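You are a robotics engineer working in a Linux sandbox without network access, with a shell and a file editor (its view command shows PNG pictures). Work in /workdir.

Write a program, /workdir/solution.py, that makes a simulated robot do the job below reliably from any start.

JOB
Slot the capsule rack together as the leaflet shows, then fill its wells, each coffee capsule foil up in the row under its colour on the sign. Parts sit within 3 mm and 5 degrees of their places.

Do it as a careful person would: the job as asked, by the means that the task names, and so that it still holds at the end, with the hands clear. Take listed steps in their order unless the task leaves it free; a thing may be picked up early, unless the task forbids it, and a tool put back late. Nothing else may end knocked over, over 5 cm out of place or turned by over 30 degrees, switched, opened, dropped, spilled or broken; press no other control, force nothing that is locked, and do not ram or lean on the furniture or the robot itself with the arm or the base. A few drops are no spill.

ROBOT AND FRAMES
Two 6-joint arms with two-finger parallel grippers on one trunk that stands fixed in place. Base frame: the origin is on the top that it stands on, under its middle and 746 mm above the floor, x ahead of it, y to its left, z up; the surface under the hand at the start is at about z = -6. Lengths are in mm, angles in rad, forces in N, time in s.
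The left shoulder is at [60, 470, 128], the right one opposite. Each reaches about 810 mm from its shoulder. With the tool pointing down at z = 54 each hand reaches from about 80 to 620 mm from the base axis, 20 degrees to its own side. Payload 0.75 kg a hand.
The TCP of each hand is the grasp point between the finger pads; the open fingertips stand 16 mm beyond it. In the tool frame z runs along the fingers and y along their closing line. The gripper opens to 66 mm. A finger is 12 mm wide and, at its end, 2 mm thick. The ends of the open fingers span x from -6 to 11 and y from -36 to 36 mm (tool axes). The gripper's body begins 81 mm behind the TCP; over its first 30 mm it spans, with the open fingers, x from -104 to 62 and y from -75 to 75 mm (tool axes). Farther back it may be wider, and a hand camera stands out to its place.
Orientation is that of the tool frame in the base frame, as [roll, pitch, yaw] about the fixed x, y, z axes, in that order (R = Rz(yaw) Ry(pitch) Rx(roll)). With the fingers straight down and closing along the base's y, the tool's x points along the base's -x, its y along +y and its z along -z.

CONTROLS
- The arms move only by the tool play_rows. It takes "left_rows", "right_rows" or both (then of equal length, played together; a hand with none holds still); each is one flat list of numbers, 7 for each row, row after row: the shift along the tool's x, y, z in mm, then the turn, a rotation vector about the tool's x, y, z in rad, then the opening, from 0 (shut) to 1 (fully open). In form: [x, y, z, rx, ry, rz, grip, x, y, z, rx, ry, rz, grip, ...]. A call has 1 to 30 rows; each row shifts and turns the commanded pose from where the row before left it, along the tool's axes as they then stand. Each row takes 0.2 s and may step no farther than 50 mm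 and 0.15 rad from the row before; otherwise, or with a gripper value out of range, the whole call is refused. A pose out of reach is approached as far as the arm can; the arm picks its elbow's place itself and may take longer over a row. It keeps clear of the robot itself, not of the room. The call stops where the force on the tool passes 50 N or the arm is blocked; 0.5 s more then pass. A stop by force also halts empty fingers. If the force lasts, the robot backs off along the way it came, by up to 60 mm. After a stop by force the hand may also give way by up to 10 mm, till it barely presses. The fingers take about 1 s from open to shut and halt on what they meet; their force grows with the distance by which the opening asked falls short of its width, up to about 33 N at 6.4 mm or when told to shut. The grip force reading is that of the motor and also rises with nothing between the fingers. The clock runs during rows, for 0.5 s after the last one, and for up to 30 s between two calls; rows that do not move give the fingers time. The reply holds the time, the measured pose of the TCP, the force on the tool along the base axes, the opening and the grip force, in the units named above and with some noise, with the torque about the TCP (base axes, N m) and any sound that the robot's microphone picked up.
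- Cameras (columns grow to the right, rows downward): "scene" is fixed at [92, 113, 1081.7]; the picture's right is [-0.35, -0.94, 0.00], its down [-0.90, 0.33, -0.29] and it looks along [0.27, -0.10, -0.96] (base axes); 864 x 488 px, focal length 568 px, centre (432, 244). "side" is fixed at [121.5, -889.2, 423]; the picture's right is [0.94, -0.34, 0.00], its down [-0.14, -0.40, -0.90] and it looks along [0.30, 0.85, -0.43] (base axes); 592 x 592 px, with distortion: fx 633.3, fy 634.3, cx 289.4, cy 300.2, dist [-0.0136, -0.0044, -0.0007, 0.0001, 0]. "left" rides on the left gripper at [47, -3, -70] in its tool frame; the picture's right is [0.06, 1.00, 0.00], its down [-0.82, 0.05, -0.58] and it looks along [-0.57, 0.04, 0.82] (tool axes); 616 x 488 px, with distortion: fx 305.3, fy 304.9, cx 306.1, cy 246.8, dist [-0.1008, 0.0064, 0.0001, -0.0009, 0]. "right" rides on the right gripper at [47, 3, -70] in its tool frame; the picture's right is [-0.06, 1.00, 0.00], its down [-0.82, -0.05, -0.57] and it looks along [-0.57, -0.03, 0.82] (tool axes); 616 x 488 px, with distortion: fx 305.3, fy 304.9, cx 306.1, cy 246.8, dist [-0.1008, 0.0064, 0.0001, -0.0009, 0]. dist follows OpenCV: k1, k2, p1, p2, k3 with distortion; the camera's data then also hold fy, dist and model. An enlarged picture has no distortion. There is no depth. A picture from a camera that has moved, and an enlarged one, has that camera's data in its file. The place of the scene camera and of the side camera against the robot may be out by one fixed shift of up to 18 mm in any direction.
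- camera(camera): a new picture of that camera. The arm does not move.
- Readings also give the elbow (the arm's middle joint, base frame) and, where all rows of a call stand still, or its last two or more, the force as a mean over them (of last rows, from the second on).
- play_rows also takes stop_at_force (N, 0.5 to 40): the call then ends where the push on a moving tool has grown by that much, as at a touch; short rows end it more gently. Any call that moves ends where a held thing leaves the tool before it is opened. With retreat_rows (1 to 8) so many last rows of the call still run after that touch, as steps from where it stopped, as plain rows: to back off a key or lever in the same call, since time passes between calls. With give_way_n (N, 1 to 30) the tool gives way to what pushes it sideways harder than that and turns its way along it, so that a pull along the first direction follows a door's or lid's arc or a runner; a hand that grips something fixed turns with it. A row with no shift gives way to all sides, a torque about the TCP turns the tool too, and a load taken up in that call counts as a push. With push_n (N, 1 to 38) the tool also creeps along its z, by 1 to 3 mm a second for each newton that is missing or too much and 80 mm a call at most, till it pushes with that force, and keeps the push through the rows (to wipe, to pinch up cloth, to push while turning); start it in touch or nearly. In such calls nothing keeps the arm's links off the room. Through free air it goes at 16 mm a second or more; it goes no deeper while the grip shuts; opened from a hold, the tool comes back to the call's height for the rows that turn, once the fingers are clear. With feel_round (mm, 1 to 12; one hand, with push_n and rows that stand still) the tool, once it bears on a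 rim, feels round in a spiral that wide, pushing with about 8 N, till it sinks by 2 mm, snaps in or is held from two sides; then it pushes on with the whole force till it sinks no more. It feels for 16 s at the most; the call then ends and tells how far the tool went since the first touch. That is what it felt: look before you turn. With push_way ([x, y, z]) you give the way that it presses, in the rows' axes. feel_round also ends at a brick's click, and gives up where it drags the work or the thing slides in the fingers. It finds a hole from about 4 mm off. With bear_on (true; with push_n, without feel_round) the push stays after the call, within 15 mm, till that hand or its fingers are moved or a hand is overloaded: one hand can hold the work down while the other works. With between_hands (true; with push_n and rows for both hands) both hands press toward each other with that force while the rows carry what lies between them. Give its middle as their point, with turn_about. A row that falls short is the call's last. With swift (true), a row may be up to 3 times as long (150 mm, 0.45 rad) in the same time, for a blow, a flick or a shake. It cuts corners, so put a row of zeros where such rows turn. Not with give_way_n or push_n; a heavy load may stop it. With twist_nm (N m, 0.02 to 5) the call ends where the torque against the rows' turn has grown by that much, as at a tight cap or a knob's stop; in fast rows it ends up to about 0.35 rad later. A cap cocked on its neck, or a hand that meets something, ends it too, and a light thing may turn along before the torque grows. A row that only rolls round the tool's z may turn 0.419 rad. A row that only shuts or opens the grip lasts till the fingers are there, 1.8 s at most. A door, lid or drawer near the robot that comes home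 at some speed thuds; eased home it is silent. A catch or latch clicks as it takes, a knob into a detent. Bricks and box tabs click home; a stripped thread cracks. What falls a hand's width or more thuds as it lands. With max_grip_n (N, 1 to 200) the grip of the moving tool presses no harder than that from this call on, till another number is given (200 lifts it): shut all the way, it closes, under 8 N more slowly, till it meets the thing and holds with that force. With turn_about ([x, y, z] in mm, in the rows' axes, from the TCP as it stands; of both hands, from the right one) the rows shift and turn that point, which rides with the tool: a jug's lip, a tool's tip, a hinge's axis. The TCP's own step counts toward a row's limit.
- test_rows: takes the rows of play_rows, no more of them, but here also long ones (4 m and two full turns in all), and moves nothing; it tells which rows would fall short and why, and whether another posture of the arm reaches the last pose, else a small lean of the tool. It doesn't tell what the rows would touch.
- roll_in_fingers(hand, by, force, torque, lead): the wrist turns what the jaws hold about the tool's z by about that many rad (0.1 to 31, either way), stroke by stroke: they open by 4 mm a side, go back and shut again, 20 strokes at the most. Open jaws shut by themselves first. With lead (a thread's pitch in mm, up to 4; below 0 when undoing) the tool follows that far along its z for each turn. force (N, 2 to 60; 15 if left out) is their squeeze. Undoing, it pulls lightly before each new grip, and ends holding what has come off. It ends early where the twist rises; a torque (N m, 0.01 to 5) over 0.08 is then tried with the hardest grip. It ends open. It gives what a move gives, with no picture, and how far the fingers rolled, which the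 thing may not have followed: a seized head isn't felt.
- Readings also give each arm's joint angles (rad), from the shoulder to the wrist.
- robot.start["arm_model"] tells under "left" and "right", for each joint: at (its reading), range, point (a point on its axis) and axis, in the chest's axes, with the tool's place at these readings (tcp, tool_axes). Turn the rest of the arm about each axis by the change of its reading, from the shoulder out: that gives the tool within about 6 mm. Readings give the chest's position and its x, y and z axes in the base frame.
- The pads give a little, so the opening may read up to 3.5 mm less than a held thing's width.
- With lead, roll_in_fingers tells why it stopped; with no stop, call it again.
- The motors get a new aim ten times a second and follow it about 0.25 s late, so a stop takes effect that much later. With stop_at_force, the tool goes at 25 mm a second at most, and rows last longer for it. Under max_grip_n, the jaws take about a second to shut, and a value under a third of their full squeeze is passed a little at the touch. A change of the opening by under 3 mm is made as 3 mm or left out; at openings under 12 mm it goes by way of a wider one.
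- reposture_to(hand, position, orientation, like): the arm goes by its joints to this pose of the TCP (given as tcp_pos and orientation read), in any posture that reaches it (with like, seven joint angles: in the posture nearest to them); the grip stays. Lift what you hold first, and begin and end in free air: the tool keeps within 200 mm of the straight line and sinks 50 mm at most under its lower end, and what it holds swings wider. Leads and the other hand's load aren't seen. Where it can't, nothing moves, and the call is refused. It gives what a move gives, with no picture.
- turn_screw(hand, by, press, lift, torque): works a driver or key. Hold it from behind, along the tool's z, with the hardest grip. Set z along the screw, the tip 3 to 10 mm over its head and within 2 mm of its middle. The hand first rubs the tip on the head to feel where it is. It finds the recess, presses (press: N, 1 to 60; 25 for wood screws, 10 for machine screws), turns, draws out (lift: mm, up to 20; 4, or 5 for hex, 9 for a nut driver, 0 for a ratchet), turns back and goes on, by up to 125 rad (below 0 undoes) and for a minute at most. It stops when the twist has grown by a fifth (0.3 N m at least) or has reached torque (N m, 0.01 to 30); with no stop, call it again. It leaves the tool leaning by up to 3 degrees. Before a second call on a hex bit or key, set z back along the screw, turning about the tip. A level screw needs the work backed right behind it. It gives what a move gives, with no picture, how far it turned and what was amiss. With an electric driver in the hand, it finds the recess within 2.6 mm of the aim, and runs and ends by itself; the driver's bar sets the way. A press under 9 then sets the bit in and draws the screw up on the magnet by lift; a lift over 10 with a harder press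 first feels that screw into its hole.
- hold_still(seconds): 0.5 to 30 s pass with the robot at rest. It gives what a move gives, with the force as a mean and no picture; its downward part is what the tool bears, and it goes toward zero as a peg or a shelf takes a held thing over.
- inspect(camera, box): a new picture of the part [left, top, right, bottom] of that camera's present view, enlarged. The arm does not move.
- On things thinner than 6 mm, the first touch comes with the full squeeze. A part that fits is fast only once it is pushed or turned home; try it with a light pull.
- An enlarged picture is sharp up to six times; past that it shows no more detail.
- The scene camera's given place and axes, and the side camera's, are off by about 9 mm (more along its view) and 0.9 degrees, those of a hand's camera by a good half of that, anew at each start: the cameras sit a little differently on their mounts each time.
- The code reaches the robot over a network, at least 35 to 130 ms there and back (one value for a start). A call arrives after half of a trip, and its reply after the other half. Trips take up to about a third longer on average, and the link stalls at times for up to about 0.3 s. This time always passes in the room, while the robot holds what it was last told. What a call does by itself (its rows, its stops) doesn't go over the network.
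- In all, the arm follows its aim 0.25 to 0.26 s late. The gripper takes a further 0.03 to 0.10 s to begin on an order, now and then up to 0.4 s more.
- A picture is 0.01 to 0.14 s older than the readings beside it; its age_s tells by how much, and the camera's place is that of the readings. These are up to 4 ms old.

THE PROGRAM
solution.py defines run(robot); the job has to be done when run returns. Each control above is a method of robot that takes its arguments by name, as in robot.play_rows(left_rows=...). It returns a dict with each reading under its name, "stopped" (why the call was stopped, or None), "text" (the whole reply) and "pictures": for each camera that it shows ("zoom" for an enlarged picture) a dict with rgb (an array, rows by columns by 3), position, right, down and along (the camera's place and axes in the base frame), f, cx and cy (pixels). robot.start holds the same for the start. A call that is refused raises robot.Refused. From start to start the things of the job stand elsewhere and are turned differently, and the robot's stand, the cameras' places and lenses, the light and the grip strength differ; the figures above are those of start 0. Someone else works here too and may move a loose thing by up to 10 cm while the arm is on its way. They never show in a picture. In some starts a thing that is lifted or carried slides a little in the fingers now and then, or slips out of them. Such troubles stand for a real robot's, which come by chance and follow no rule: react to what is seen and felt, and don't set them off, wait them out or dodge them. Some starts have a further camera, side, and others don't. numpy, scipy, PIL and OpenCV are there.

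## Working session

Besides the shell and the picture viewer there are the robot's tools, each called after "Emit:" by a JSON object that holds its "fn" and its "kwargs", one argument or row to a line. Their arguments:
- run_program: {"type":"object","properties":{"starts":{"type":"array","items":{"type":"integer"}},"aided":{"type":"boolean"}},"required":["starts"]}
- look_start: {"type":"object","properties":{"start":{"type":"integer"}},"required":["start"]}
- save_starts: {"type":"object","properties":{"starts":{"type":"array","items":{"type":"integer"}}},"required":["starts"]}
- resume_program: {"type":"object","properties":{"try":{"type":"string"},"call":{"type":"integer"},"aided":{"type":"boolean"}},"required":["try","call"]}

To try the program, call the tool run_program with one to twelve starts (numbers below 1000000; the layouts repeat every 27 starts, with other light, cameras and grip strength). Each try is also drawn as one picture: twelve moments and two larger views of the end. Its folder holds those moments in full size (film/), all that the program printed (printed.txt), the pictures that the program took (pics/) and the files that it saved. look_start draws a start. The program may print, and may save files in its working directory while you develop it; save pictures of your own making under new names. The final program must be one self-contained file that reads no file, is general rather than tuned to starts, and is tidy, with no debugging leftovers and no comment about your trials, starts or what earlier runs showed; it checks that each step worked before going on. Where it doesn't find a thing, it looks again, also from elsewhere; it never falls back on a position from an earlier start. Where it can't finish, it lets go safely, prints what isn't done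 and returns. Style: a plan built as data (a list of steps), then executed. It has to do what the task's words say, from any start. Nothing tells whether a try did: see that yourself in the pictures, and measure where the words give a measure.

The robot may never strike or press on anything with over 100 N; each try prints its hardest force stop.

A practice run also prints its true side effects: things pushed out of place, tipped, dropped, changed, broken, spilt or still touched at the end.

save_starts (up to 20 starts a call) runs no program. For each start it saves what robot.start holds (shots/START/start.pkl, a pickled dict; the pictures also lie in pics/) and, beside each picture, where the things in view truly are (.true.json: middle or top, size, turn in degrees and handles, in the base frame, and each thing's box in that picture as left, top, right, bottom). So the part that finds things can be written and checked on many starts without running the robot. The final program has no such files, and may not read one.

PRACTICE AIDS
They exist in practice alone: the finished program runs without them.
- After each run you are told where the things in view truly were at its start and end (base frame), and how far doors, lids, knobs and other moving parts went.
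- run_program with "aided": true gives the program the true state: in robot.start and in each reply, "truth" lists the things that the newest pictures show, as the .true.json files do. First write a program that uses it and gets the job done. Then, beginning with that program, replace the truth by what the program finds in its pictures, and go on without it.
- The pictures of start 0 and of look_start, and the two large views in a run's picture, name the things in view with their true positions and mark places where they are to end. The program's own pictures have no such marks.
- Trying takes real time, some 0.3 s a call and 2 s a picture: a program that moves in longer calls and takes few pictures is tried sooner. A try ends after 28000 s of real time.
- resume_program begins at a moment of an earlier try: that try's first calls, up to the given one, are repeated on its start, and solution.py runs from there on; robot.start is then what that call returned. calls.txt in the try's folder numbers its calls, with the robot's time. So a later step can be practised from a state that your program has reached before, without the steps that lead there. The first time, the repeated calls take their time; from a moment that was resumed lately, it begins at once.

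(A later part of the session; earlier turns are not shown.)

```bash
cd /workdir && cat p/d_vision.py p/e_arm.py
```

```text
# ------------------------------------------------------------------------------------ vision

HUES = {"purple": 275, "orange": 28, "teal": 175}


def tint(image, colour):
    """The saturation of the pixels that have this hue, and zero for the others."""
    hue, saturation, value = cv2.split(cv2.cvtColor(image / 255, cv2.COLOR_RGB2HSV))
    return saturation * (abs((hue - HUES[colour] + 180) % 360 - 180) < 30) * (value > 0.1)


def edge_maps(image):
    """How much each pixel looks like an edge, for eight directions of the edge's normal."""
    gx, gy = cv2.Sobel(image, -1, 1, 0, scale=1 / 8), cv2.Sobel(image, -1, 0, 1, scale=1 / 8)
    total = np.ones((1, 3), np.float32)
    a, b = cv2.transform(gx * gx - gy * gy, total), cv2.transform(2 * gx * gy, total)
    power = cv2.magnitude(a, b) + 1e-6
    slope = np.sqrt(power)
    strength = 255 * power / (cv2.dilate(power, np.ones((5, 5))) + 36) * slope / (slope + 8)
    a, b, maps = a / power, b / power, []
    for angle in np.arange(8) * np.pi / 4:
        match = np.maximum(cv2.addWeighted(a, np.cos(angle), b, np.sin(angle), 0), 0)
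        maps.append((strength * match * match * match).astype(np.uint8))
    return maps


def widened(maps, size):
    maps = np.stack([cv2.blur(cv2.dilate(m, np.ones((size, size))), (size, size)) for m in maps])
    maps[:, [0, -1]] = maps[:, :, [0, -1]] = 0
    return maps


def direction_index(normals):
    return np.round(np.arctan2(normals[:, 1], normals[:, 0]) * 8 / np.pi).astype(int) % 8


def sample_edges(edges, counts):
    """Points spread over the edges, with the direction and the number of the edge of each."""
    counts = np.diff(np.round(np.cumsum(counts)), prepend=0).astype(int)
    which = np.repeat(np.arange(len(edges)), counts)
    share = (np.arange(len(which)) - (np.cumsum(counts) - counts)[which] + 0.5) / counts[which]
    along = edges[which, 1] - edges[which, 0]
    return edges[which, 0] + along * share[:, None], unit(along), which


def in_sight(eye, points, solids):
    """Which points no solid, given with its pose, hides from the eye."""
    clear = np.ones(len(points), bool)
    for T, shape in solids:
        back = inv(T)
        clear &= ~shape.hides(apply(back, eye), apply(back, points), 0.4)
    return clear


class Fit:
    """A shape's pose in a camera's frame, how well it is held, and the share of edges that match."""

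    def __init__(self, T, information=None, pull=None, score=0.0, count=0):
        self.T, self.information, self.pull, self.score, self.count = T, information, pull, score, count


class Picture:
    """An undistorted picture; all poses and points are in its camera's frame."""
    FEWEST_POINTS = 14

    def __init__(self, camera, data):
        self.camera, self.f = camera, data["f"]
        self.centre = np.array([data["cx"], data["cy"]])
        self.image = cv2.GaussianBlur(np.asarray(data["rgb"], np.float32), (0, 0), 0.7)
        self.size = np.array(self.image.shape[1::-1])
        self.maps = {}

    def pixels(self, points):
        return points[..., :2] / np.maximum(points[..., 2:], 20) * self.f + self.centre

    def frames(self, points):
        u = self.pixels(points)
        return (points[..., Z] > 25) & ((u > 4) & (u < self.size - 4)).all(-1)

    def colours(self, pixels):
        return cv2.remap(self.image, (pixels - 0.5).astype(np.float32), None, cv2.INTER_LINEAR,
                         borderMode=cv2.BORDER_REPLICATE)

    def flavour(self, points):
        """The name of the colour at these points, or None if it is none of the three."""
        colours = self.colours(self.pixels(points)[None])
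        return next((colour for colour in HUES if np.median(tint(colours, colour)) > 0.25), None)

    def edge_map(self, size):
        if not self.maps:
            self.maps[0] = edge_maps(cv2.GaussianBlur(self.image, (0, 0), 0.8))
        if size not in self.maps:
            self.maps[size] = widened(self.maps[0], size)
        return self.maps[size]

    def visible(self, shape, T, solids, step):
        """Points on the shape's edges that the picture shows, about so many pixels apart."""
        eye = inv(T)[:3, 3]
        edges = shape.edges_from(eye)
        ends = self.pixels(apply(T, edges))
        lengths = np.minimum(norm(ends[:, 1] - ends[:, 0], axis=1), 1200)
        points, along, which = sample_edges(edges, lengths / np.clip(lengths.sum() / 60, 1.5, step))
        keep = self.frames(apply(T, points))
        keep[keep] = ~shape.hides(eye, points[keep], -0.08)
        if keep.any():
            keep[keep] = in_sight(np.zeros(3), apply(T, points[keep]), solids)
        return points[keep], along[keep], which[keep]

    def linearise(self, T, points, along):
        """Pixels and normals of edge points, and how the pixels move with the pose."""
        seen = apply(T, points)
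        A = (T[:2, :3] - seen[:, :2, None] / seen[:, 2:, None] * T[2, :3]) * self.f / seen[:, 2:, None]
        normals = unit(np.einsum("nij,nj->ni", A, along))[:, ::-1] * [-1, 1]
        return self.pixels(seen), normals, np.concatenate([A, np.cross(points[:, None], A)], 2)

    def search(self, T, covariance, points, along):
        """Likely poses around T, by a random search on ever sharper edge maps."""
        random = np.random.default_rng(0)
        some = random.permutation(len(points))[:160]
        points = points[some]
        _, normals, J = self.linearise(T, points, along[some])
        root = np.linalg.cholesky(covariance)
        across = np.einsum("ni,nij->nj", normals, J) @ root
        metric = across.T @ across / len(points)
        doubt = np.sqrt(np.trace(metric))
        if doubt < 1.2:
            return [T]
        count, blur = int(np.clip(100 * doubt, 400, 2000)), max(doubt / 4, 1.5)
        draws = np.vstack([np.zeros(6), 1.2 * random.normal(size=(count, 6))])
        index, homogeneous = direction_index(normals), np.c_[points, np.ones(len(points))].T.astype(np.float32)
        lens = np.array([[self.f, 0, self.centre[0], 0], [0, self.f, self.centre[1], 0], [0, 0, 1, 0]]) @ T
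        while True:
            seen = ((lens @ exp6(draws @ root.T)).astype(np.float32).reshape(-1, 4) @ homogeneous)
            u, v = ((seen[k::3] / np.maximum(seen[2::3], 20)).astype(int).clip(0, self.size[k] - 1) for k in (0, 1))
            scores = self.edge_map(2 * int(blur) + 1)[index, v, u].mean(1) / 255 - 0.002 * (draws ** 2).sum(1)
            rest, best = draws[np.argsort(-scores)[:400]], []
            while len(rest) and len(best) < 20:
                best.append(rest[0])
                rest = rest[((rest - rest[0]) @ metric * (rest - rest[0])).sum(1) > 0.75 * blur ** 2]
            best = np.array(best)
            if blur <= 1.5:
                return list(T @ exp6(best[:2 if doubt < 5 else 4] @ root.T))
            scatter = np.linalg.cholesky(np.linalg.inv(metric / (0.45 * blur) ** 2 + 2 * np.eye(6)))
            parents = best[(random.random(count) ** 2 * len(best)).astype(int)]
            draws = np.vstack([best, parents + random.normal(size=(count, 6)) @ scatter.T])
            blur = max(0.6 * blur, 1.5)

    def nearest_edges(self, pixels, normals, reach):
        """For each point: how far along its normal the picture has an edge, and how clear that is."""
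        steps = np.arange(-int(2 * reach) - 4, int(2 * reach) + 5)
        line = pixels[:, None] + normals[:, None] * steps[:, None]
        profile = sum(self.colours(line + side * normals[:, None, ::-1] * [-1, 1]) for side in (-1.5, 0, 1.5)) / 3
        slope = norm(profile[:, 2:] - profile[:, :-2], axis=2) / 2
        a, b, c = slope[:, :-2], slope[:, 1:-1], slope[:, 2:]
        where = steps[2:-2] + np.clip(0.5 * (a - c) / np.minimum(a + c - 2 * b, -1e-6), -1, 1)
        clarity = ((b >= a) & (b > c)) * b * b / (b * b + 25)
        best = np.arange(len(b)), np.argmax(clarity * b ** 0.25 * np.exp(-0.5 * (where / reach) ** 2), 1)
        return where[best], clarity[best]

    def refine(self, shape, T, expected, covariance, solids):
        """Pulls the shape's edges onto those in the picture."""
        prior = np.linalg.inv(covariance)
        for reaches in ((2.5, 2, 1.5), (1, 0.7, 0.7)):
            points, along, which = self.visible(shape, T, solids, 6)
            if len(points) < self.FEWEST_POINTS:
                return Fit(T)
            variance = None
            for reach in reaches:
                pixels, normals, J = self.linearise(T, points, along)
                J = np.einsum("ni,nij->nj", normals, J)
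                if variance is None:
                    variance = edge_variance(pixels, normals, which, norm(J[:, :3], axis=1))
                gaps, clarity = self.nearest_edges(pixels, normals, reach)
                step, strayed = np.zeros(6), log6(inv(expected) @ T)
                for _ in range(3):
                    weighted = J.T * (clarity / variance / (1 + ((gaps - J @ step) / reach) ** 2) ** 2)
                    step = np.linalg.solve(weighted @ J + prior, weighted @ gaps - prior @ strayed)
                T, gaps = T @ exp6(step), gaps - J @ step
        score = np.mean(clarity * np.exp(-0.5 * (gaps / 0.8) ** 2))
        return Fit(T, weighted @ J, weighted @ gaps, score, len(points))

    def fit(self, shape, expected, covariance, solids=()):
        points, along, _ = self.visible(shape, expected, solids, 8)
        if len(points) < self.FEWEST_POINTS:
            return Fit(expected)
        fits = [self.refine(shape, T, expected, covariance, solids)
                for T in self.search(expected, covariance, points, along)]
        return max(fits, key=lambda fit: fit.score)


def edge_variance(pixels, normals, which, scale):
    """The points of one edge share its error, and edges that nearly coincide can't be told apart."""
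    i, j = cKDTree(pixels).query_pairs(5, output_type="ndarray").T
    twin = ((abs(which[i] - which[j]) > 1) & (abs((normals[i] * normals[j]).sum(1)) > 0.97)
            & (abs(((pixels[i] - pixels[j]) * normals[i]).sum(1)) < 3))
    shared = 0.12 ** 2 + (0.1 * scale) ** 2
    shared[np.r_[i[twin], j[twin]]] += 0.6 ** 2
    return 0.3 ** 2 + np.bincount(which)[which] * shared


class TopView:
    """A picture redrawn as a map of the table, for finding things anywhere on it."""
    CELL = 2.5
    XS, YS = np.arange(-100, 800, CELL), np.arange(-700, 700, CELL)

    def __init__(self, picture, height):
        camera = picture.camera.pose()
        self.eye, self.height = camera[:3, 3], height
        ground = np.stack(np.broadcast_arrays(self.XS, self.YS[:, None], height), -1)
        seen = apply(inv(camera), ground)
        self.image, self.shown = picture.colours(picture.pixels(seen)), picture.frames(seen)
        self.maps = widened(edge_maps(self.image), 3) * self.shown

    @staticmethod
    def peaks(scores, count, apart):
        for _ in range(count):
            i, j = np.unravel_index(scores.argmax(), scores.shape)
            if scores[i, j] > 0:
                yield i, j
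            scores[max(i - apart, 0):i + apart + 1, max(j - apart, 0):j + apart + 1] = 0

    def blobs(self, colour):
        """Places of spots of this colour that are as large as a capsule, the clearest first."""
        weight = tint(self.image, colour) ** 2 * self.shown
        scores = cv2.GaussianBlur(weight, (0, 0), 5) - 1.5 * cv2.GaussianBlur(weight, (0, 0), 12) - 0.015
        spots = [np.array([self.XS[j], self.YS[i], self.height]) for i, j in self.peaks(scores, 20, 10)]
        return [shift(*p + (self.eye - p) * 14 / (self.eye - p)[Z]) for p in spots]

    def scan(self, shape, rest, yaws, count):
        """The likeliest poses of a shape that lies on the table in the pose `rest`, at any yaw."""
        lengths = norm(shape.edges[:, 1] - shape.edges[:, 0], axis=1)
        points, along, _ = sample_edges(shape.edges, lengths / 3)
        top = ~shape.hides(apply(inv(rest), [0, 0, 1e6]), points + rest[2, :3], 0.3) & (abs(along @ rest[2, :3]) < 0.5)
        some = np.flatnonzero(top)[::1 + top.sum() // 90]
        xs, ys = self.XS[40:-40:2], self.YS[30:-30:2]
        best, best_yaw = np.zeros((2, len(ys), len(xs)))
        for yaw in yaws:
            T = turn(Z, yaw) @ rest
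            total = np.zeros(best.shape, np.uint16)
            for p, k in zip(apply(T, points[some]), direction_index(along[some] @ T[:3, :3].T)):
                scale = (self.eye[Z] - self.height) / (self.eye[Z] - self.height - p[Z])
                columns, rows = (np.round((e + (grid + a - e) * scale - cells[0]) / self.CELL).astype(int)
                                 for e, grid, a, cells in zip(self.eye, (xs, ys), p, (self.XS, self.YS)))
                total += self.maps[(k + 4) % 8].take(rows, 0, mode="clip").take(columns, 1, mode="clip")
            best_yaw[total > best] = yaw
            best = np.maximum(best, total)
        return [shift(xs[j], ys[i], self.height) @ turn(Z, best_yaw[i, j]) @ rest for i, j in self.peaks(best, count, 4)]
# --------------------------------------------------------------------------------------- arm

class Trouble(Exception):
    """A step did not work out; it is tried again from what is seen then."""


class Camera(Node):
    def __init__(self, name, parent, T, data, most_zoom):
        super().__init__(name, parent, T)
        self.f, self.centre = data["f"], np.array([data["cx"], data["cy"]])
        self.size = np.array(data["rgb"].shape[1::-1], float)
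        self.bulge = data.get("dist", (0, 0))[:2]
        self.most_zoom = most_zoom

    def box_around(self, points):
        """The part of the view that shows these points of the room."""
        seen = apply(inv(self.pose()), points)
        flat = np.clip(seen[:, :2] / np.maximum(seen[:, 2:], 10), -1.5, 1.5)
        r2 = (flat ** 2).sum(1, keepdims=True)
        pixels = np.clip(flat * (1 + r2 * self.bulge[0] + r2 ** 2 * self.bulge[1]) * self.f + self.centre, 0, self.size)
        half = self.size / 2 * np.clip((np.ptp(pixels, axis=0) / self.size).max() * 1.1, 1 / self.most_zoom, 1)
        middle = np.clip((pixels.min(0) + pixels.max(0)) / 2, half, self.size - half)
        return np.r_[middle - half, middle + half].tolist()


def given_pose(data):
    T = shift(*data["position"])
    T[:3, :3] = Rotation.from_matrix(np.column_stack([data["right"], data["down"], data["along"]])).as_matrix()
    return T


class Lead:
    """Learns how far each joint has to be told beyond its aim, against its weight and its friction."""

    def __init__(self, hand):
        self.hand = hand
        # For each joint: constant, by own torque, by direction, by both of these, by a load's torque.
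        self.gains = np.array([[0, 0, 3, 0, 0], [-4, -3.5, 11, 1, -12], [-2, -1, 6, 0, -12]] + [[0, 0, 4, 0, -80]] * 3) / 1e3
        doubt = np.array([[2, 0, 2, 0, 0], [8, 2, 5, 1, 6], [6, 2, 4, 1, 6]] + [[3, 15, 2, 5, 50]] * 3) / 1e3
        self.P = np.array([np.diag(row ** 2) for row in doubt])

    def features(self, q, ways, load):
        _, upper, fore, wrist, _, _, tool = frames = link_frames(self.hand, q)
        pivots = np.array([T[:3, 3] for T in frames[:6]])
        axes = np.array([T[:3, k] for T, k in zip(frames, (Z, Y, Y, Z, Y, Z))])

        def torque(mass, point, joints):
            return np.cross(axes, pivots - point)[:, Z] * mass * 9.81e-3 * (np.arange(6) < joints)

        own = (torque(0.8, apply(upper, [30, 0, 150]), 2) + torque(0.8, apply(fore, [0, 0, 150]), 3)
               + torque(0.7, apply(tool, [10, 0, -130]), 6))
        return np.c_[np.ones(6), own, ways, ways * abs(own), torque(load[0], apply(tool, load[1]), 6)]

    def predict(self, q, ways, load):
        return (self.features(q, ways, load) * self.gains).sum(1)

    def learn(self, q, ways, load, lead, travel):
        for j, x in enumerate(self.features(q, ways, load)):
            self.P[j, 0, 0] += 1e-6 * (0.1 + min(abs(travel).max() * 6, 2))
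            if ways[j] * travel[j] > 0.0015 or ways[j] * (lead[j] - x @ self.gains[j]) > 0:
                gain = self.P[j] @ x / (x @ self.P[j] @ x + 0.002 ** 2)
                self.gains[j] += gain * np.clip(lead[j] - x @ self.gains[j], -0.015, 0.015)
                self.P[j] -= np.outer(gain, x @ self.P[j])


class Arm:
    """One arm with its gripper and camera. Joint angles q are the true ones, not the readings."""
    FULL_OPENING = 66.0
    NO_LOAD = (0.0, (0, 0, 0))
    WOBBLE = spread(0.6, 0.0025)
    JOINT_SETS = np.array(list(itertools.product((0, 1), repeat=6))[1:], float)
    LANDING = np.array([1.2, 1.5, 2.2, 2.2, 2.5, 2.2]) / 1e3

    def __init__(self, robot, hand, belief):
        self.robot, self.hand, self.belief = robot, hand, belief
        at_shoulder = adjoint(SHOULDER[hand])
        self.base = belief.add(Node(hand + " base", None, I4), at_shoulder @ spread(2.5, (0.005, 0.005, 0)) @ at_shoulder.T)
        self.joints = belief.add(Joints(hand, self.base), np.diag([0.02, 0.008, 0.008, 0.05, 0.05, 0.05]) ** 2)
        self.tool = belief.add(Node(hand + " hand", self.joints, I4), self.WOBBLE)
        self.camera = belief.add(Camera(hand, self.tool, HAND_CAMERA[hand], robot.start["pictures"][hand], 3),
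                                 spread((4, 4, 9), 0.007))
        self.lead, self.load = Lead(hand), self.NO_LOAD
        self.note(robot.start)
        self.opening, self.last_seen_at = self.width, self.q
        self.command, self.ways = None, np.zeros(6)

    @property
    def q(self):
        return self.joints.reading + self.joints.offset

    def note(self, reply):
        T = shift(*reply[self.hand + "_tcp_pos"])
        T[:3, :3] = Rotation.from_euler("xyz", reply[self.hand + "_orientation"]).as_matrix()
        self.joints.read(inverse(self.hand, T))
        self.width = reply[self.hand + "_gripper_width"]
        self.reply = reply  #DBG

    def age(self):
        """What the joint offsets don't explain changes with the posture."""
        self.belief.fade(self.tool, np.exp(-norm(self.q - self.last_seen_at)), self.WOBBLE)
        self.last_seen_at = self.q

    def joints_for(self, T):
        return inverse(self.hand, inv(self.base.T) @ T @ inv(self.tool.T))

    def frames(self, q):
        *links, tool = (self.base.T @ T for T in link_frames(self.hand, q))
        return *links, tool @ self.tool.T

    def solids(self, q=None, width=None):
        _, upper, fore, _, wrist, _, tool = self.frames(self.q if q is None else q)
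        return [(tool, fingers(round(self.width if width is None else width))[0]), (tool, HAND_BODY),
                (wrist, WRIST), (fore, FOREARM), (upper, UPPER_ARM)]

    def take_command(self):
        """Rows only give steps, so the commanded pose is first set to a known one."""
        self.command = forward(self.hand, self.joints.reading + self.lead.predict(self.q, np.zeros(6), self.load))
        self.note(self.robot.reposture_to(hand=self.hand, position=self.command[:3, 3].tolist(),
                                          orientation=Rotation.from_matrix(self.command[:3, :3]).as_euler("xyz").tolist()))

    def play(self, postures, ways, free=True, **options):
        """One row for each posture, with the joints' lead for the ways that they go."""
        if self.command is None:
            self.take_command()
        before = self.q
        told = np.array([q - self.joints.offset + self.lead.predict(q, w, self.load) for q, w in zip(postures, ways)])
        rows = []
        for T in forward(self.hand, told):
            step = log6(inv(self.command) @ T)
            parts = int(max(norm(step[:3]) / 49, norm(step[3:]) / 0.148)) + 1
            for a, b in itertools.pairwise(exp6(np.linspace(0, step, parts + 1))):
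                rows.append([*log6(inv(a) @ b).tolist(), min(self.opening / self.FULL_OPENING, 1.0)])
            self.command = T
        for first in range(0, len(rows), 30):
            reply = self.robot.play_rows(**{self.hand + "_rows": sum(rows[first:first + 30], [])}, **options)
            self.note(reply)
            if reply["stopped"]:
                log("STOP", reply["text"])  #DBG
                self.command = None
                raise Trouble(f"the {self.hand} arm was stopped: {reply['stopped']}")
        self.ways = ways[-1]
        trace(self, postures[-1], before, told[-1], free, len(rows))  #DBG
        if free:
            if abs(self.q - postures[-1]).max() > 0.09:
                self.command = None
                raise Trouble(f"the {self.hand} arm did not get where it was sent")
            self.lead.learn(self.q, self.ways, self.load, told[-1] - self.joints.reading, self.q - before)

    def follow(self, postures, **options):
        steps = np.diff(postures, axis=0, prepend=[self.q])
        self.play(postures, np.sign(steps) * (abs(steps) > 1e-5), **options)

    def travel(self, corners):
        """Goes by the joints through these postures, easing off at each."""
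        postures = []
        for a, b in itertools.pairwise([self.q, *corners]):
            path = forward(self.hand, np.linspace(a, b, 9))
            steps = log6(inv(path[:-1]) @ path[1:])
            rows = int(8 * max(norm(steps[:, :3], axis=1).max() / 42, norm(steps[:, 3:], axis=1).max() / 0.135))
            share = np.cumsum([0.5] + [1] * rows + [0.5, 0.15])
            postures += list(a + np.outer(share / share[-1], b - a))
        self.follow(postures)

    def glide(self, T, step=12.0, **options):
        """Takes the tool along a straight line, so many mm a row."""
        start = self.tool.pose()
        move = log6(inv(start) @ T)
        rows = int(max(norm(move[:3]) / step, norm(move[3:]) / 0.08)) + 1
        self.follow(self.joints_for(start @ exp6(np.linspace(0, move, rows + 1)[1:])), **options)

    def motions(self, node):
        """How a frame that rides on the tool moves with each joint."""
        return adjoint(inv(node.pose()) @ self.joints.pose()) @ self.joints.sensitivity()

    def steer(self, node, goal, tolerance, tries, hover=0.0):
        """Nudges a frame on the tool to its goal, or to hover where the shoulder alone will lower it there.
        Each joint that moves lands a little off, so as few as possible are moved."""
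        weights = np.eye(6)
        if hover:
            swing = self.motions(node)[:, 1] / self.motions(node)[Z, 1]
            goal, weights[:, Z] = goal @ exp6(hover * swing), -swing
        weights /= np.c_[tolerance]
        for _ in range(tries):
            error = weights @ log6(inv(node.pose()) @ goal)
            if norm(error) < 1:
                break
            used = weights @ self.motions(node) * self.JOINT_SETS[:, None]
            steps = np.linalg.solve(used.swapaxes(1, 2) @ used + np.eye(6) / 0.1 ** 2, (error @ used)[..., None])
            cost = ((error - (used @ steps)[..., 0]) ** 2).sum(1) + ((used * self.LANDING) ** 2).sum((1, 2))
            self.follow([self.q + steps[cost.argmin(), :, 0]])
        log("   steer", _, weights @ log6(inv(node.pose()) @ goal) * tolerance * U)  #DBG

    def grip(self, opening, **options):
        """Sets the fingers while the arm stands."""
        self.opening = opening
        if self.command is None:
            self.take_command()
        row = [0.0] * 6 + [min(opening / self.FULL_OPENING, 1.0)]
        self.note(self.robot.play_rows(**{self.hand + "_rows": row * 3}, **options))
        log("   grip", opening, "->", self.width, self.reply[self.hand + "_grip_force"], self.reply["stopped"])  #DBG
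```

```bash
cd /workdir && cat p/f_world.py
```

```text
# ------------------------------------------------------------------------------------- world

class World:
    """All that is known of the table, and the looking that keeps it up to date."""
    MATCH = 0.42
    SURE = 0.62

    def __init__(self, robot):
        self.robot, self.belief = robot, Belief()
        self.arms = [Arm(robot, hand, self.belief) for hand in SHOULDER]
        scene = robot.start["pictures"]["scene"]
        self.scene = self.belief.add(Camera("scene", None, given_pose(scene), scene, 6), spread(14, 0.013))
        self.ground = self.belief.add(Node("top of the mat", None, shift(z=2)), spread((0, 0, 9), 0))
        self.mat, self.holder = Node("mat", None, I4, MAT), Node("holder", None, I4, KIT)
        self.foot = Node("foot", None, I4, FOOT)
        self.parts = [Node(name, None, I4, shape) for name, (shape, _) in RACKED.items()]
        self.parts += [Node(f"shelf {k + 1}", None, I4, SHELF) for k in range(len(PINS))]
        for colour, k in itertools.product(HUES, range(len(PINS))):
            self.parts.append(Node(f"{colour} capsule {k + 1}", None, I4, CAPSULE))
            self.parts[-1].colour = colour
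        self.sharpest = {}
        self.record = None

    @property
    def things(self):
        """Everything whose place is known."""
        return [thing for thing in (self.foot, self.holder, *self.parts) if thing.parent is not None]

    @property
    def loose(self):
        return [part for part in self.parts if part.parent is self.ground]

    def other(self, arm):
        return self.arms[arm is self.arms[0]]

    def held_by(self, arm):
        return next((part for part in self.parts if part.parent is arm.tool), None)

    def solids(self, without=()):
        solids = [(I4, STAND)] + [(thing.pose(), thing.shape) for thing in self.things if thing not in without]
        return solids + [solid for arm in self.arms if arm not in without for solid in arm.solids()]

    def loosen(self, thing, covariance):
        self.belief.loosen(thing, covariance)
        self.sharpest.pop(thing, None)

    def photograph(self, camera, points=None):
        box = [0, 0, *camera.size.tolist()] if points is None else camera.box_around(points)
        data = self.robot.inspect(camera=camera.name, box=box)["pictures"]["zoom"]
        for arm in self.arms:
            if camera is arm.camera:
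                arm.joints.read(inverse(arm.hand, given_pose(data) @ inv(HAND_CAMERA[arm.hand])))
            arm.age()
        shot(self, camera, data)  #DBG
        return Picture(camera, data)

    def match(self, picture, thing, slack=spread(0.25, 0.002)):
        expected, covariance = self.belief.expect(picture.camera, thing)
        back = inv(picture.camera.pose())
        solids = [(back @ T, shape) for T, shape in self.solids([thing])
                  if shape is not HAND_BODY or norm((back @ T)[:3, 3]) > 120]
        return picture.fit(thing.shape, expected, covariance + slack, solids)

    def accept(self, picture, thing, fit):
        """Takes in a fit, unless it only repeats what the fixed camera has shown before."""
        expected, covariance = self.belief.expect(picture.camera, thing)
        jump = log6(inv(expected) @ fit.T)
        surprise = jump @ np.linalg.solve(covariance + spread(0.25, 0.003), jump)
        seen(self, picture, thing, fit, jump, surprise)  #DBG
        if surprise > 30:
            if picture.camera is not self.scene:
                slip = adjoint(inv(picture.camera.parent.pose()) @ thing.pose()) @ jump
                self.belief.loosen(picture.camera.parent, np.outer(slip, slip) / (4 + norm(slip) ** 2))
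            if self.record is None:
                jump *= (1, 1, 0, 0, 0, 1) if thing in (self.foot, self.holder) else 1
                self.loosen(thing, np.outer(jump, jump) + np.diag(jump ** 2) / 4)
        if picture.camera is self.scene and all(thing.parent is not arm.tool for arm in self.arms):
            if picture.f < 1.3 * self.sharpest.get(thing, 0):
                return
            self.sharpest[thing] = picture.f
        self.belief.update(picture.camera, thing, fit.T, fit.information, fit.pull)
        if self.record is not None:
            self.record.append(([arm.joints.reading for arm in self.arms], picture, thing))
            picture.maps.clear()

    def measure(self, picture, thing):
        """True if the thing is where it is thought to be or near it, False if not, None if it is hidden."""
        fit = self.match(picture, thing)
        if not fit.count:
            return None
        if fit.score < self.SURE:
            turns = np.minimum(4 / np.ptp(thing.shape.bounds, axis=0)[[1, 0, 0]], 0.08)
            wider = self.match(picture, thing, spread(4, turns))
            if wider.score > max(self.SURE, fit.score + 0.15) and wider.count > 40:
                fit = wider
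        if fit.score < self.MATCH:
            seen(self, picture, thing, fit, None, 0)  #DBG
            return False if fit.count > 30 else None
        self.accept(picture, thing, fit)
        return True

    def look(self, camera, things, also=(), margin=12.0):
        """Measures things in a new picture framed on them; `also` are measured where they show in it."""
        points = np.vstack([apply(t.pose(), t.shape.corners + margin * np.sign(t.shape.corners)) for t in things])
        picture = self.photograph(camera, points)
        return {thing: self.measure(picture, thing) for thing in dict.fromkeys([*also, *things])}

    def missed(self, things, cameras):
        """Those of the things whose place is in view of one of the cameras, but that none of them sees there."""
        pictures = [self.photograph(camera) for camera in cameras]
        scores = {thing: [fit.score for picture in pictures if (fit := self.match(picture, thing, spread(1.5, 0.01))).count > 35]
                  for thing in things}
        log("   present", {t.name: np.round(100 * np.array(s)).astype(int).tolist() for t, s in scores.items()})  #DBG
        return [thing for thing in things if max(scores[thing], default=1) < self.MATCH]

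    def lay(self, camera, thing, T):
        """Supposes a thing to lie about where the camera sees T: on the mat, beside it or across its edge."""
        T = inv(self.ground.T) @ T
        corners = apply(T, thing.shape.corners)
        T[Z, 3] -= corners[:, Z].min()
        height, tilt = (0.4, 0.3 / thing.shape.bounds[1, X]) if T[Z, Z] > 0.999 else (4, 0.15)
        if self.mat.parent is not None:
            out = (abs(apply(inv(self.mat.T), corners)) - MAT.bounds[1])[:, :2].max(1)
            if out.min() > 3:
                T[Z, 3] -= MAT_THICKNESS
            elif out.mean() > -8:
                T[Z, 3] -= 3
                height, tilt = 4, 0.15
        upright = adjoint(shift(*-T[:3, 3]) @ T).T
        thing.parent, thing.T = self.ground, T
        self.belief.add(thing, upright @ spread((200, 200, height), (tilt, tilt, 0.3)) @ upright.T)
        yaw = 0.2 if thing.shape is CAPSULE else 0.03
        self.belief.update(camera, thing, inv(camera.pose()) @ thing.pose(),
                           upright @ spread((1 / 5, 1 / 5, 0), (0, 0, 1 / yaw)) @ upright.T)
        self.sharpest.pop(thing, None)

    def trial(self, picture, thing, T):
        """How well the thing matches the picture at about this place."""
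        self.lay(picture.camera, thing, T)
        fit = self.match(picture, thing)
        thing.parent = None
        ring = apply(turn(Z, np.arange(24) * np.pi / 12), [14, 0, 6])
        return fit.score * (fit.count > 30) * (thing.colour in (None, picture.flavour(apply(fit.T, ring))))

    def vacant(self, point):
        solids = [(thing.pose(), thing.shape) for thing in self.things if thing is not self.foot]
        solids += [(self.mat.pose(), BACKDROP)] * (self.mat.parent is not None)
        return all(shape.distance(apply(inv(T), [point]))[0] > 5 for T, shape in solids)

    def find(self, camera, things):
        """Searches all that the camera sees of the table for these things; gives those that weren't found."""
        for thing in things:
            thing.parent = None
        picture = self.photograph(camera)
        top = TopView(picture, self.ground.T[Z, 3])

        @functools.cache
        def places(shape):
            yaws = np.arange(0, 2 * np.pi if shape is KIT else np.pi, 0.045)
            return top.scan(shape, shift(z=-shape.bounds[0, Z]), yaws, 14 if shape is SHELF else 3)

        def spots(thing):
            if thing.shape is CAPSULE:
                return [T for T in top.blobs(thing.colour) if self.vacant(T[:3, 3])]
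            free = [T for T in places(thing.shape) if self.vacant(T[:3, 3])]
            scores = np.array([self.trial(picture, thing, T) for T in free])
            return [free[k] for k in np.argsort(-scores) if scores[k] > 0.5]

        return [thing for thing in things if not any(self.confirm(camera, thing, T) for T in spots(thing)[:3])]

    def confirm(self, camera, thing, spot):
        """Checks a supposed place in an enlarged picture, and settles which way round the thing lies."""
        close = self.photograph(camera, apply(spot, thing.shape.corners + 20 * np.sign(thing.shape.corners)))
        score, T = self.trial(close, thing, spot), spot
        if thing.shape is CAPSULE and score < 0.72:
            score, T = max(((self.trial(close, thing, T), T) for T in spot @ CAPSULE.ATTITUDES), key=lambda pair: pair[0])
        if score < self.SURE:
            log("   no", thing.name, "at", T[:3, 3], "%.2f" % score, DBG["n"])  #DBG
            return False
        self.lay(camera, thing, T)
        fit = self.match(close, thing)
        if thing is self.foot:
            lettering = np.array([[(x, y, 7) for x in range(-45, 46, 3)] for y in range(-120, -98, 2)], float)
            front, back = (close.colours(close.pixels(apply(fit.T, lettering * (1, s, 1)))).std() for s in (1, -1))
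            if back > front:
                self.lay(camera, thing, T @ turn(Z, np.pi))
                fit = self.match(close, thing)
        self.accept(close, thing, fit)
        return True

    def find_mat(self):
        picture = self.photograph(self.scene)
        T = TopView(picture, self.ground.T[Z, 3]).scan(MAT, I4, np.arange(-0.6, 0.6, 0.01), 1)[0]
        self.mat.parent, self.mat.T = self.ground, inv(self.ground.T) @ T
        self.belief.add(self.mat, spread((30, 30, 0), (0, 0, 0.02)))
        fit = self.match(picture, self.mat)
        if fit.score < self.MATCH:
            self.mat.parent = None
            raise Trouble("the mat wasn't found")
        self.belief.update(self.scene, self.mat, fit.T, np.diag([1, 1, 0, 0, 0, 1e5]))

    def unpack_holder(self):
        """From here on, each part in the holder is followed by itself."""
        self.holder.shape = HOLDER
        for part in self.parts[:len(RACKED)]:
            part.parent, part.T = self.holder, RACKED[part.name][1]
            self.belief.add(part, spread((2, 0.5, 0.3), (0.015, 0.002, 0.004)))

    def replay(self, rewind):
        """Measures the recorded pictures anew and takes them in again, now that the large errors are known."""
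        def stand(readings):
            for arm, reading in zip(self.arms, readings):
                arm.joints.read(reading)
                arm.age()

        record, self.record, fits = self.record, None, []
        present = [arm.joints.reading for arm in self.arms]
        for readings, picture, thing in record:
            stand(readings)
            fits.append(self.match(picture, thing, spread(0.7, 0.004)))
            picture.maps.clear()
        rewind()
        for (readings, picture, thing), fit in zip(record, fits):
            stand(readings)
            if fit.score > self.MATCH:
                self.belief.update(picture.camera, thing, fit.T, fit.information, fit.pull)
        self.belief.correct(self.belief.pending)
        stand(present)
```

```bash
cd /workdir && cat p/g_planner.py
```

```text
# ------------------------------------------------------------------------------------ grasps

class Handling:
    """How a kind of part is gripped and fitted."""

    def __init__(self, grasps, turns, width, slack, force, mass, entry, tolerance):
        self.grasps, self.costs = (np.array(column) for column in zip(*grasps))
        self.symmetries = turn(Z, np.arange(turns) * 2 * np.pi / turns)
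        self.width, self.opening, self.force, self.mass = width, width + slack, force, mass
        self.entry, self.tolerance = entry, np.array(tolerance)


def pinch(point, depth, yaw, lean):
    """The tool's pose on a part: the fingertips reach so deep past the point, and lean about their closing line."""
    return shift(*point) @ turn(Z, yaw) @ turn(Y, lean) @ DOWN @ shift(-2.5, 0, depth - 17)


def board_grasps(points, balance, depth):
    return [(pinch((x, 0, z), depth, yaw, lean), lean ** 2 + ((x - balance) / 35) ** 2)
            for x, z in points for yaw in (0, np.pi) for lean in np.radians(range(-60, 61, 10))]


# A shelf is taken by the bridge between two wells: there is no room for a finger behind it on the rack.
SHELF_GRASPS = [(pinch((30, 0, 5.5 * abs(np.sin(lean)) - 0.5), 0, yaw, lean), 1.5 * lean ** 2)
                for yaw in (-np.pi / 2, np.pi / 2) for lean in np.radians(range(-40, 41, 10))]
CAPSULE_GRASPS = [(pinch((0, 0, 11.5), 8, 0, lean), lean ** 2) for lean in np.radians(range(-50, 51, 10))]
HANDLING = {
    SIDE: Handling(board_grasps([(-16, -33), (15, -9), (29, -9), (50, 12), (66, 15)], 29, 15), turns=1, width=12,
                   slack=16, force=200, mass=0.13, entry=10, tolerance=(0.6, 0.5, 2.5, 0.03, 0.01, 0.0045)),
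    RAIL: Handling(board_grasps([(x, 7.5) for x in (0, 22, 44)], 0, 7), turns=2, width=6,
                   slack=16, force=200, mass=0.025, entry=31, tolerance=(0.6, 0.7, 2.5, 0.04, 0.012, 0.007)),
    SIGN: Handling(board_grasps([(x, 21) for x in (-44, -22, 0, 22, 44)], 0, 15), turns=1, width=6,
                   slack=16, force=200, mass=0.06, entry=32, tolerance=(0.7, 0.7, 2.5, 0.04, 0.012, 0.007)),
    SHELF: Handling(SHELF_GRASPS, turns=2, width=24, slack=16, force=200, mass=0.09, entry=12,
                    tolerance=(0.7, 0.7, 2.5, 0.03, 0.012, 0.007)),
    CAPSULE: Handling(CAPSULE_GRASPS, turns=24, width=43, slack=11, force=9, mass=0.012, entry=WELL_DEPTH,
                      tolerance=(1.2, 1.2, 3, 0.05, 0.05, 1)),
}


def strain(q):
    """The cost of a posture: high near the ends of the joints' ranges, endless beyond them."""
    room = leeway(q)
    return np.where(room > 0.02, 0.06 / (abs(room) + 0.03) + 0.05 * q[..., 3] ** 2, np.inf)


class Holds:
    """The ways in which an arm can hold a part at one place; clearance is checked only for the likely ones."""

    def __init__(self, planner, arm, part, T):
        handling = HANDLING[part.shape]
        self.planner, self.arm, self.part, self.T = planner, arm, part, T
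        grasps, costs = handling.grasps, handling.costs
        if part.parent is arm.tool:
            grasps, costs = inv(part.T)[None], np.zeros(1)
        self.grasps = handling.symmetries @ grasps[:, None]
        self.cost = costs[:, None] / 2 + np.maximum(strain(arm.joints_for(T @ self.grasps)),
                                                    strain(arm.joints_for(shift(z=35) @ T @ self.grasps)))
        self.checked = set()

    @property
    def best(self):
        return self.cost.min(1)

    def grasp(self, k):
        return self.grasps[k, self.cost[k].argmin()]

    def settled(self, k):
        """Whether the cost of this grasp is final; if not, its clearance is added in."""
        key = k, self.cost[k].argmin()
        if key in self.checked:
            return True
        self.checked.add(key)
        room = self.planner.room_at(self.arm, self.part, self.T, self.grasps[key])
        self.cost[key] += max(2 / room - 0.3, 0) if room > 1 else np.inf
        return False


def cheapest(costs, settled):
    """The index of the lowest cost that stays so when it is checked, or None."""
    while True:
        table = costs()
        index = np.unravel_index(table.argmin(), table.shape)
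        if not np.isfinite(table[index]):
            return None
        if settled(*index):
            return index


# ----------------------------------------------------------------------------------- planner

def tucked(q):
    return np.array([q[0], -0.7, 1.8, 0, 1.6, q[5]])


class Planner:
    """Finds grasps, viewpoints and ways that keep clear of everything."""
    MARGIN = 25.0
    FAR = 45.0

    def __init__(self, world):
        self.world = world
        self.random = np.random.default_rng(0)

    def obstacles(self, without):
        mat = self.world.mat.pose()
        return self.world.solids(without) + [(mat, MAT), (mat, TABLE), (mat, BACKDROP)]

    def gap(self, points, solids):
        """For each set of points, its least distance from the solids, up to FAR."""
        gaps = np.full(points.shape[:2], self.FAR)
        low, high = points.min((0, 1)), points.max((0, 1))
        for T, shape in solids:
            corners = apply(T, shape.corners)
            a, b = corners.min(0) - self.FAR, corners.max(0) + self.FAR
            if (a < high).all() and (b > low).all():
                near = ((points > a) & (points < b)).all(2)
                gaps[near] = np.minimum(gaps[near], shape.distance(apply(inv(T), points[near])))
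        return gaps.min(1)

    def clearance(self, arm, postures, width, solids, load=None, step=22):
        """How far the arm, with a load (pose on the tool, shape), keeps from the solids and from itself."""
        _, upper, fore, _, wrist, _, tool = arm.frames(postures)
        hand = [fingers(round(width))[1][::1 if step < 20 else 3], HAND_BODY.points(step)]
        hand = apply(tool, np.vstack(hand + ([apply(load[0], load[1].points(step))] if load else [])))
        links = apply(wrist, WRIST.points(40)), apply(fore, FOREARM.points(45)), apply(upper, UPPER_ARM.corners[1::2])
        gaps = self.gap(np.concatenate([hand, *links], 1), solids)
        for frame, shape in ((upper, UPPER_ARM), (fore, FOREARM)):
            own = shape.distance(apply(inv(frame), hand[:, ::3]).reshape(-1, 3)).reshape(len(hand), -1)
            gaps = np.minimum(gaps, 8 * own.min(1))
        return gaps

    def way_up(self, arm, T, width, solids, load=None):
        """How far the tool has to rise from T to be in the clear, or None if it can't."""
        lifts = np.array([30, 42, 55, 70, 90, 115, 145, 180])
        postures = arm.joints_for(shift(z=lifts) @ T)
        reach = np.cumprod(leeway(postures) > 0).sum()
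        if reach:
            gaps = np.minimum(self.clearance(arm, postures[:reach], width, solids, load), 19)
            if gaps.max() > 11:
                return lifts[gaps.argmax()]
        return None

    def room_at(self, arm, part, T, grasp):
        """The least clearance of the hand in taking or leaving the part at T."""
        opening = HANDLING[part.shape].opening
        solids, itself = self.obstacles([part, *self.world.arms]), [(T, part.shape)]
        empty = self.way_up(arm, T @ grasp, opening, solids + itself)
        laden = empty and self.way_up(arm, T @ grasp, opening, solids, (inv(grasp), part.shape))
        if not laden:
            return 0.0
        tools = shift(z=np.linspace(0, max(empty, laden), 5)[:-1]) @ T @ grasp
        return min(self.clearance(arm, arm.joints_for(tools), opening, solids, step=12).min(),
                   self.gap(apply(tools, HAND_BODY.points(12)), solids + itself).min() - 4)

    def route(self, arm, goal):
        """Postures that lead to the goal, directly or over the top, or None."""
        part, start = self.world.held_by(arm), arm.q
        solids, load = self.obstacles([arm, part]), part and (part.T, part.shape)
        width, ends = max(arm.width, arm.opening), np.array([start, goal])
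        at_ends, places = self.clearance(arm, ends, width, solids, load), forward(arm.hand, ends)[:, :3, 3]

        @functools.cache
        def free(a, b):
            postures = np.linspace(a, b, 2 + int(length([a, b]) / 18))
            away = norm(forward(arm.hand, postures)[:, None, :3, 3] - places, axis=2)
            needed = np.minimum((at_ends - 3 + 0.15 * away).min(1), self.MARGIN)
            return (self.clearance(arm, postures, width, solids, load) >= needed).all()

        def length(corners):
            return norm(np.diff(corners, axis=0) * (500, 500, 400, 180, 220, 120), axis=1).sum()

        def raised(q):
            higher = [q - (0, a, 0, 0, 0, 0) for a in (0.12, 0.3)] + [(q + tucked(q)) / 2, tucked(q)]
            higher += list(inverse(arm.hand, shift(z=[50, 120, 200]) @ forward(arm.hand, q)))
            return [[]] + [[tuple(p)] for p in higher if leeway(p) > 0]

        ways = [[tuple(start), *a, *b, tuple(goal)] for a in raised(start) for b in raised(goal)]
        ways += [[*way[:2], tuple(tucked(start)), tuple(tucked(goal)), *way[2:]] for way in ways if len(way) == 4]
        for way in sorted(ways, key=lambda way: length(way) + 40 * len(way)):
            if all(free(*leg) for leg in sorted(itertools.pairwise(way), key=length)):
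                return np.array(way[1:])
        return None

    def vantages(self, arm, points, distances, facing=None, extra=()):
        """Postures from which the arm's camera sees the points, with the share of them that it sees."""
        count, uniform = 4000, self.random.uniform
        cameras = (shift(*points.mean(0)) @ turn(Z, uniform(-np.pi, np.pi, count)) @ turn(Y, uniform(0.25, 1.15, count))
                   @ shift(z=uniform(*distances, count)) @ DOWN @ turn(Z, uniform(-np.pi, np.pi, count)) @ turn(X, -0.4))
        postures = arm.joints_for(cameras @ inv(arm.camera.T))
        usable = leeway(postures) > 0.1
        if facing is not None:
            usable &= unit(cameras[:, :3, 3] - points.mean(0)) @ facing > 0.4
        solids = self.world.solids([arm]) + list(extra)
        some = np.flatnonzero(usable)[:120]
        if not len(some):
            return []
        some = some[self.clearance(arm, postures[some], 66, self.obstacles([arm]) + list(extra)) > 40][:60]
        found = []
        for q, camera in zip(postures[some], cameras[some]):
            eye, local = camera[:3, 3], apply(inv(camera), points)
            framed = (abs(local[:, :2]) < local[:, 2:] * (1.1, 0.85)).all(1)
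            clear = in_sight(eye, points + 3 * unit(eye - points), solids + arm.solids(q, 66)[:1])
            found.append((q, np.mean(framed & clear)))
        return found

    def direct(self, arms, part, here, there):
        """The best (cost, arm, grasp) for one arm to bring the part from here to there, or None."""
        found = []
        for arm in arms:
            ends = [Holds(self, arm, part, T) for T in ([there] if part.parent is arm.tool else [there, here])]
            index = cheapest(lambda: sum(end.best for end in ends), lambda k: all(end.settled(k) for end in ends))
            if index:
                found.append((sum(end.best[index] for end in ends), arm, ends[-1].grasp(*index)))
        return min(found, key=lambda option: option[0], default=None)

    def handover(self, giver, part, there):
        """(cost, giver's grasp, taker's grasp, the part's pose in the air) for passing it on, or None."""
        taker, handling = self.world.other(giver), HANDLING[part.shape]
        give, take = Holds(self, giver, part, part.pose()), Holds(self, taker, part, there)
        if part.parent is giver.tool:
            give.cost[:], give.checked = 0, {(0, 0)}
        pairs, meetings = np.zeros((len(give.cost), *take.cost.shape)), {}
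        fingers_solid, finger_points = fingers(handling.opening)
        hand = apply(shift(z=[0, -25, -50]), np.vstack([finger_points[::3], HAND_BODY.points(22)]))

        def settled(i, j, s):
            a, b = give.grasp(i), take.grasps[j, s]
            if all(self.gap(hand, [(T, fingers_solid), (T, HAND_BODY)]).min() > 12 for T in (inv(a) @ b, inv(b) @ a)):
                if not (give.settled(i) and take.settled(j)):
                    return False
                meetings[i, j, s] = self.meeting(part, {giver: a, taker: b})
            pairs[i, j, s] = np.inf if meetings.get((i, j, s)) is None else 0
            return not pairs[i, j, s]

        index = cheapest(lambda: give.best[:, None, None] + take.best[:, None] + pairs, settled)
        return index and (give.best[index[0]] + take.best[index[1]], give.grasp(index[0]), take.grasps[index[1:]],
                          meetings[index])

    def meeting(self, part, grasps):
        """A pose in the air at which both arms can hold the part, or None."""
        x, y, z, yaw = np.mgrid[220:381:80, -80:81:80, 170:331:80, 0:6.28:0.26].reshape(4, -1)
        poses = shift(x, y, z) @ turn(Z, yaw)
        postures = {arm: arm.joints_for(poses[:, None] @ grasp @ shift(z=[0, -60])) for arm, grasp in grasps.items()}
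        cost = sum(strain(q).max(1) for q in postures.values()) + z / 2000
        solids = self.obstacles([part, *grasps])
        for k in np.argsort(cost)[:min(np.isfinite(cost).sum(), 40)]:
            if all(self.clearance(arm, q[k], 40, solids, (inv(grasps[arm]), part.shape)).min() > self.MARGIN
                   for arm, q in postures.items()):
                (a, qa), (b, qb) = postures.items()
                if self.clearance(a, qa[k], 40, b.solids(qb[k, 0])[2:]).min() > self.MARGIN:
                    return poses[k]
        return None

    def free_places(self, part):
        """Level, empty places to put the part down, those between the arms first."""
        x, y, yaw = np.mgrid[-330:150:12, -330:331:30, 0:(0.1 if part.shape is CAPSULE else 3.1):np.pi / 4].reshape(3, -1)
        poses, mat = shift(x, y, -part.shape.bounds[0, Z]) @ turn(Z, yaw), self.world.mat.pose()
        inside = apply(poses, part.shape.corners)[..., X] - MAT.bounds[0, X]
        poses[inside.max(1) < 0, Z, 3] -= MAT_THICKNESS
        poses = mat @ poses[(inside.min(1) > 6) | (inside.max(1) < -12)]
        gaps = self.gap(apply(poses, part.shape.points(30)), self.world.solids([part, *self.world.arms]))
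        reach = np.max([norm(poses[:, :2, 3] - T[:2, 3], axis=1) for T in SHOULDER.values()], 0)
        places = []
        for k in np.argsort(reach + abs(poses[:, X, 3] - 200) / 2 - gaps):
            if gaps[k] > 22 and poses[k, X, 3] > 90 and all(norm(poses[k, :2, 3] - T[:2, 3]) > 40 for T in places):
                places.append(poses[k])
        return places[:20]

    def stopover(self, arms, part, there):
        """(cost, arm, grasp, place) for putting the part down where it can be taken on to there, or None."""
        for place in self.free_places(part):
            first = self.direct(arms, part, part.pose(), place)
            if first:
                second = self.direct(self.world.arms, Node(part.name, None, I4, part.shape), place, there)
                if second:
                    return first[0] + second[0], *first[1:], place
        return None
```

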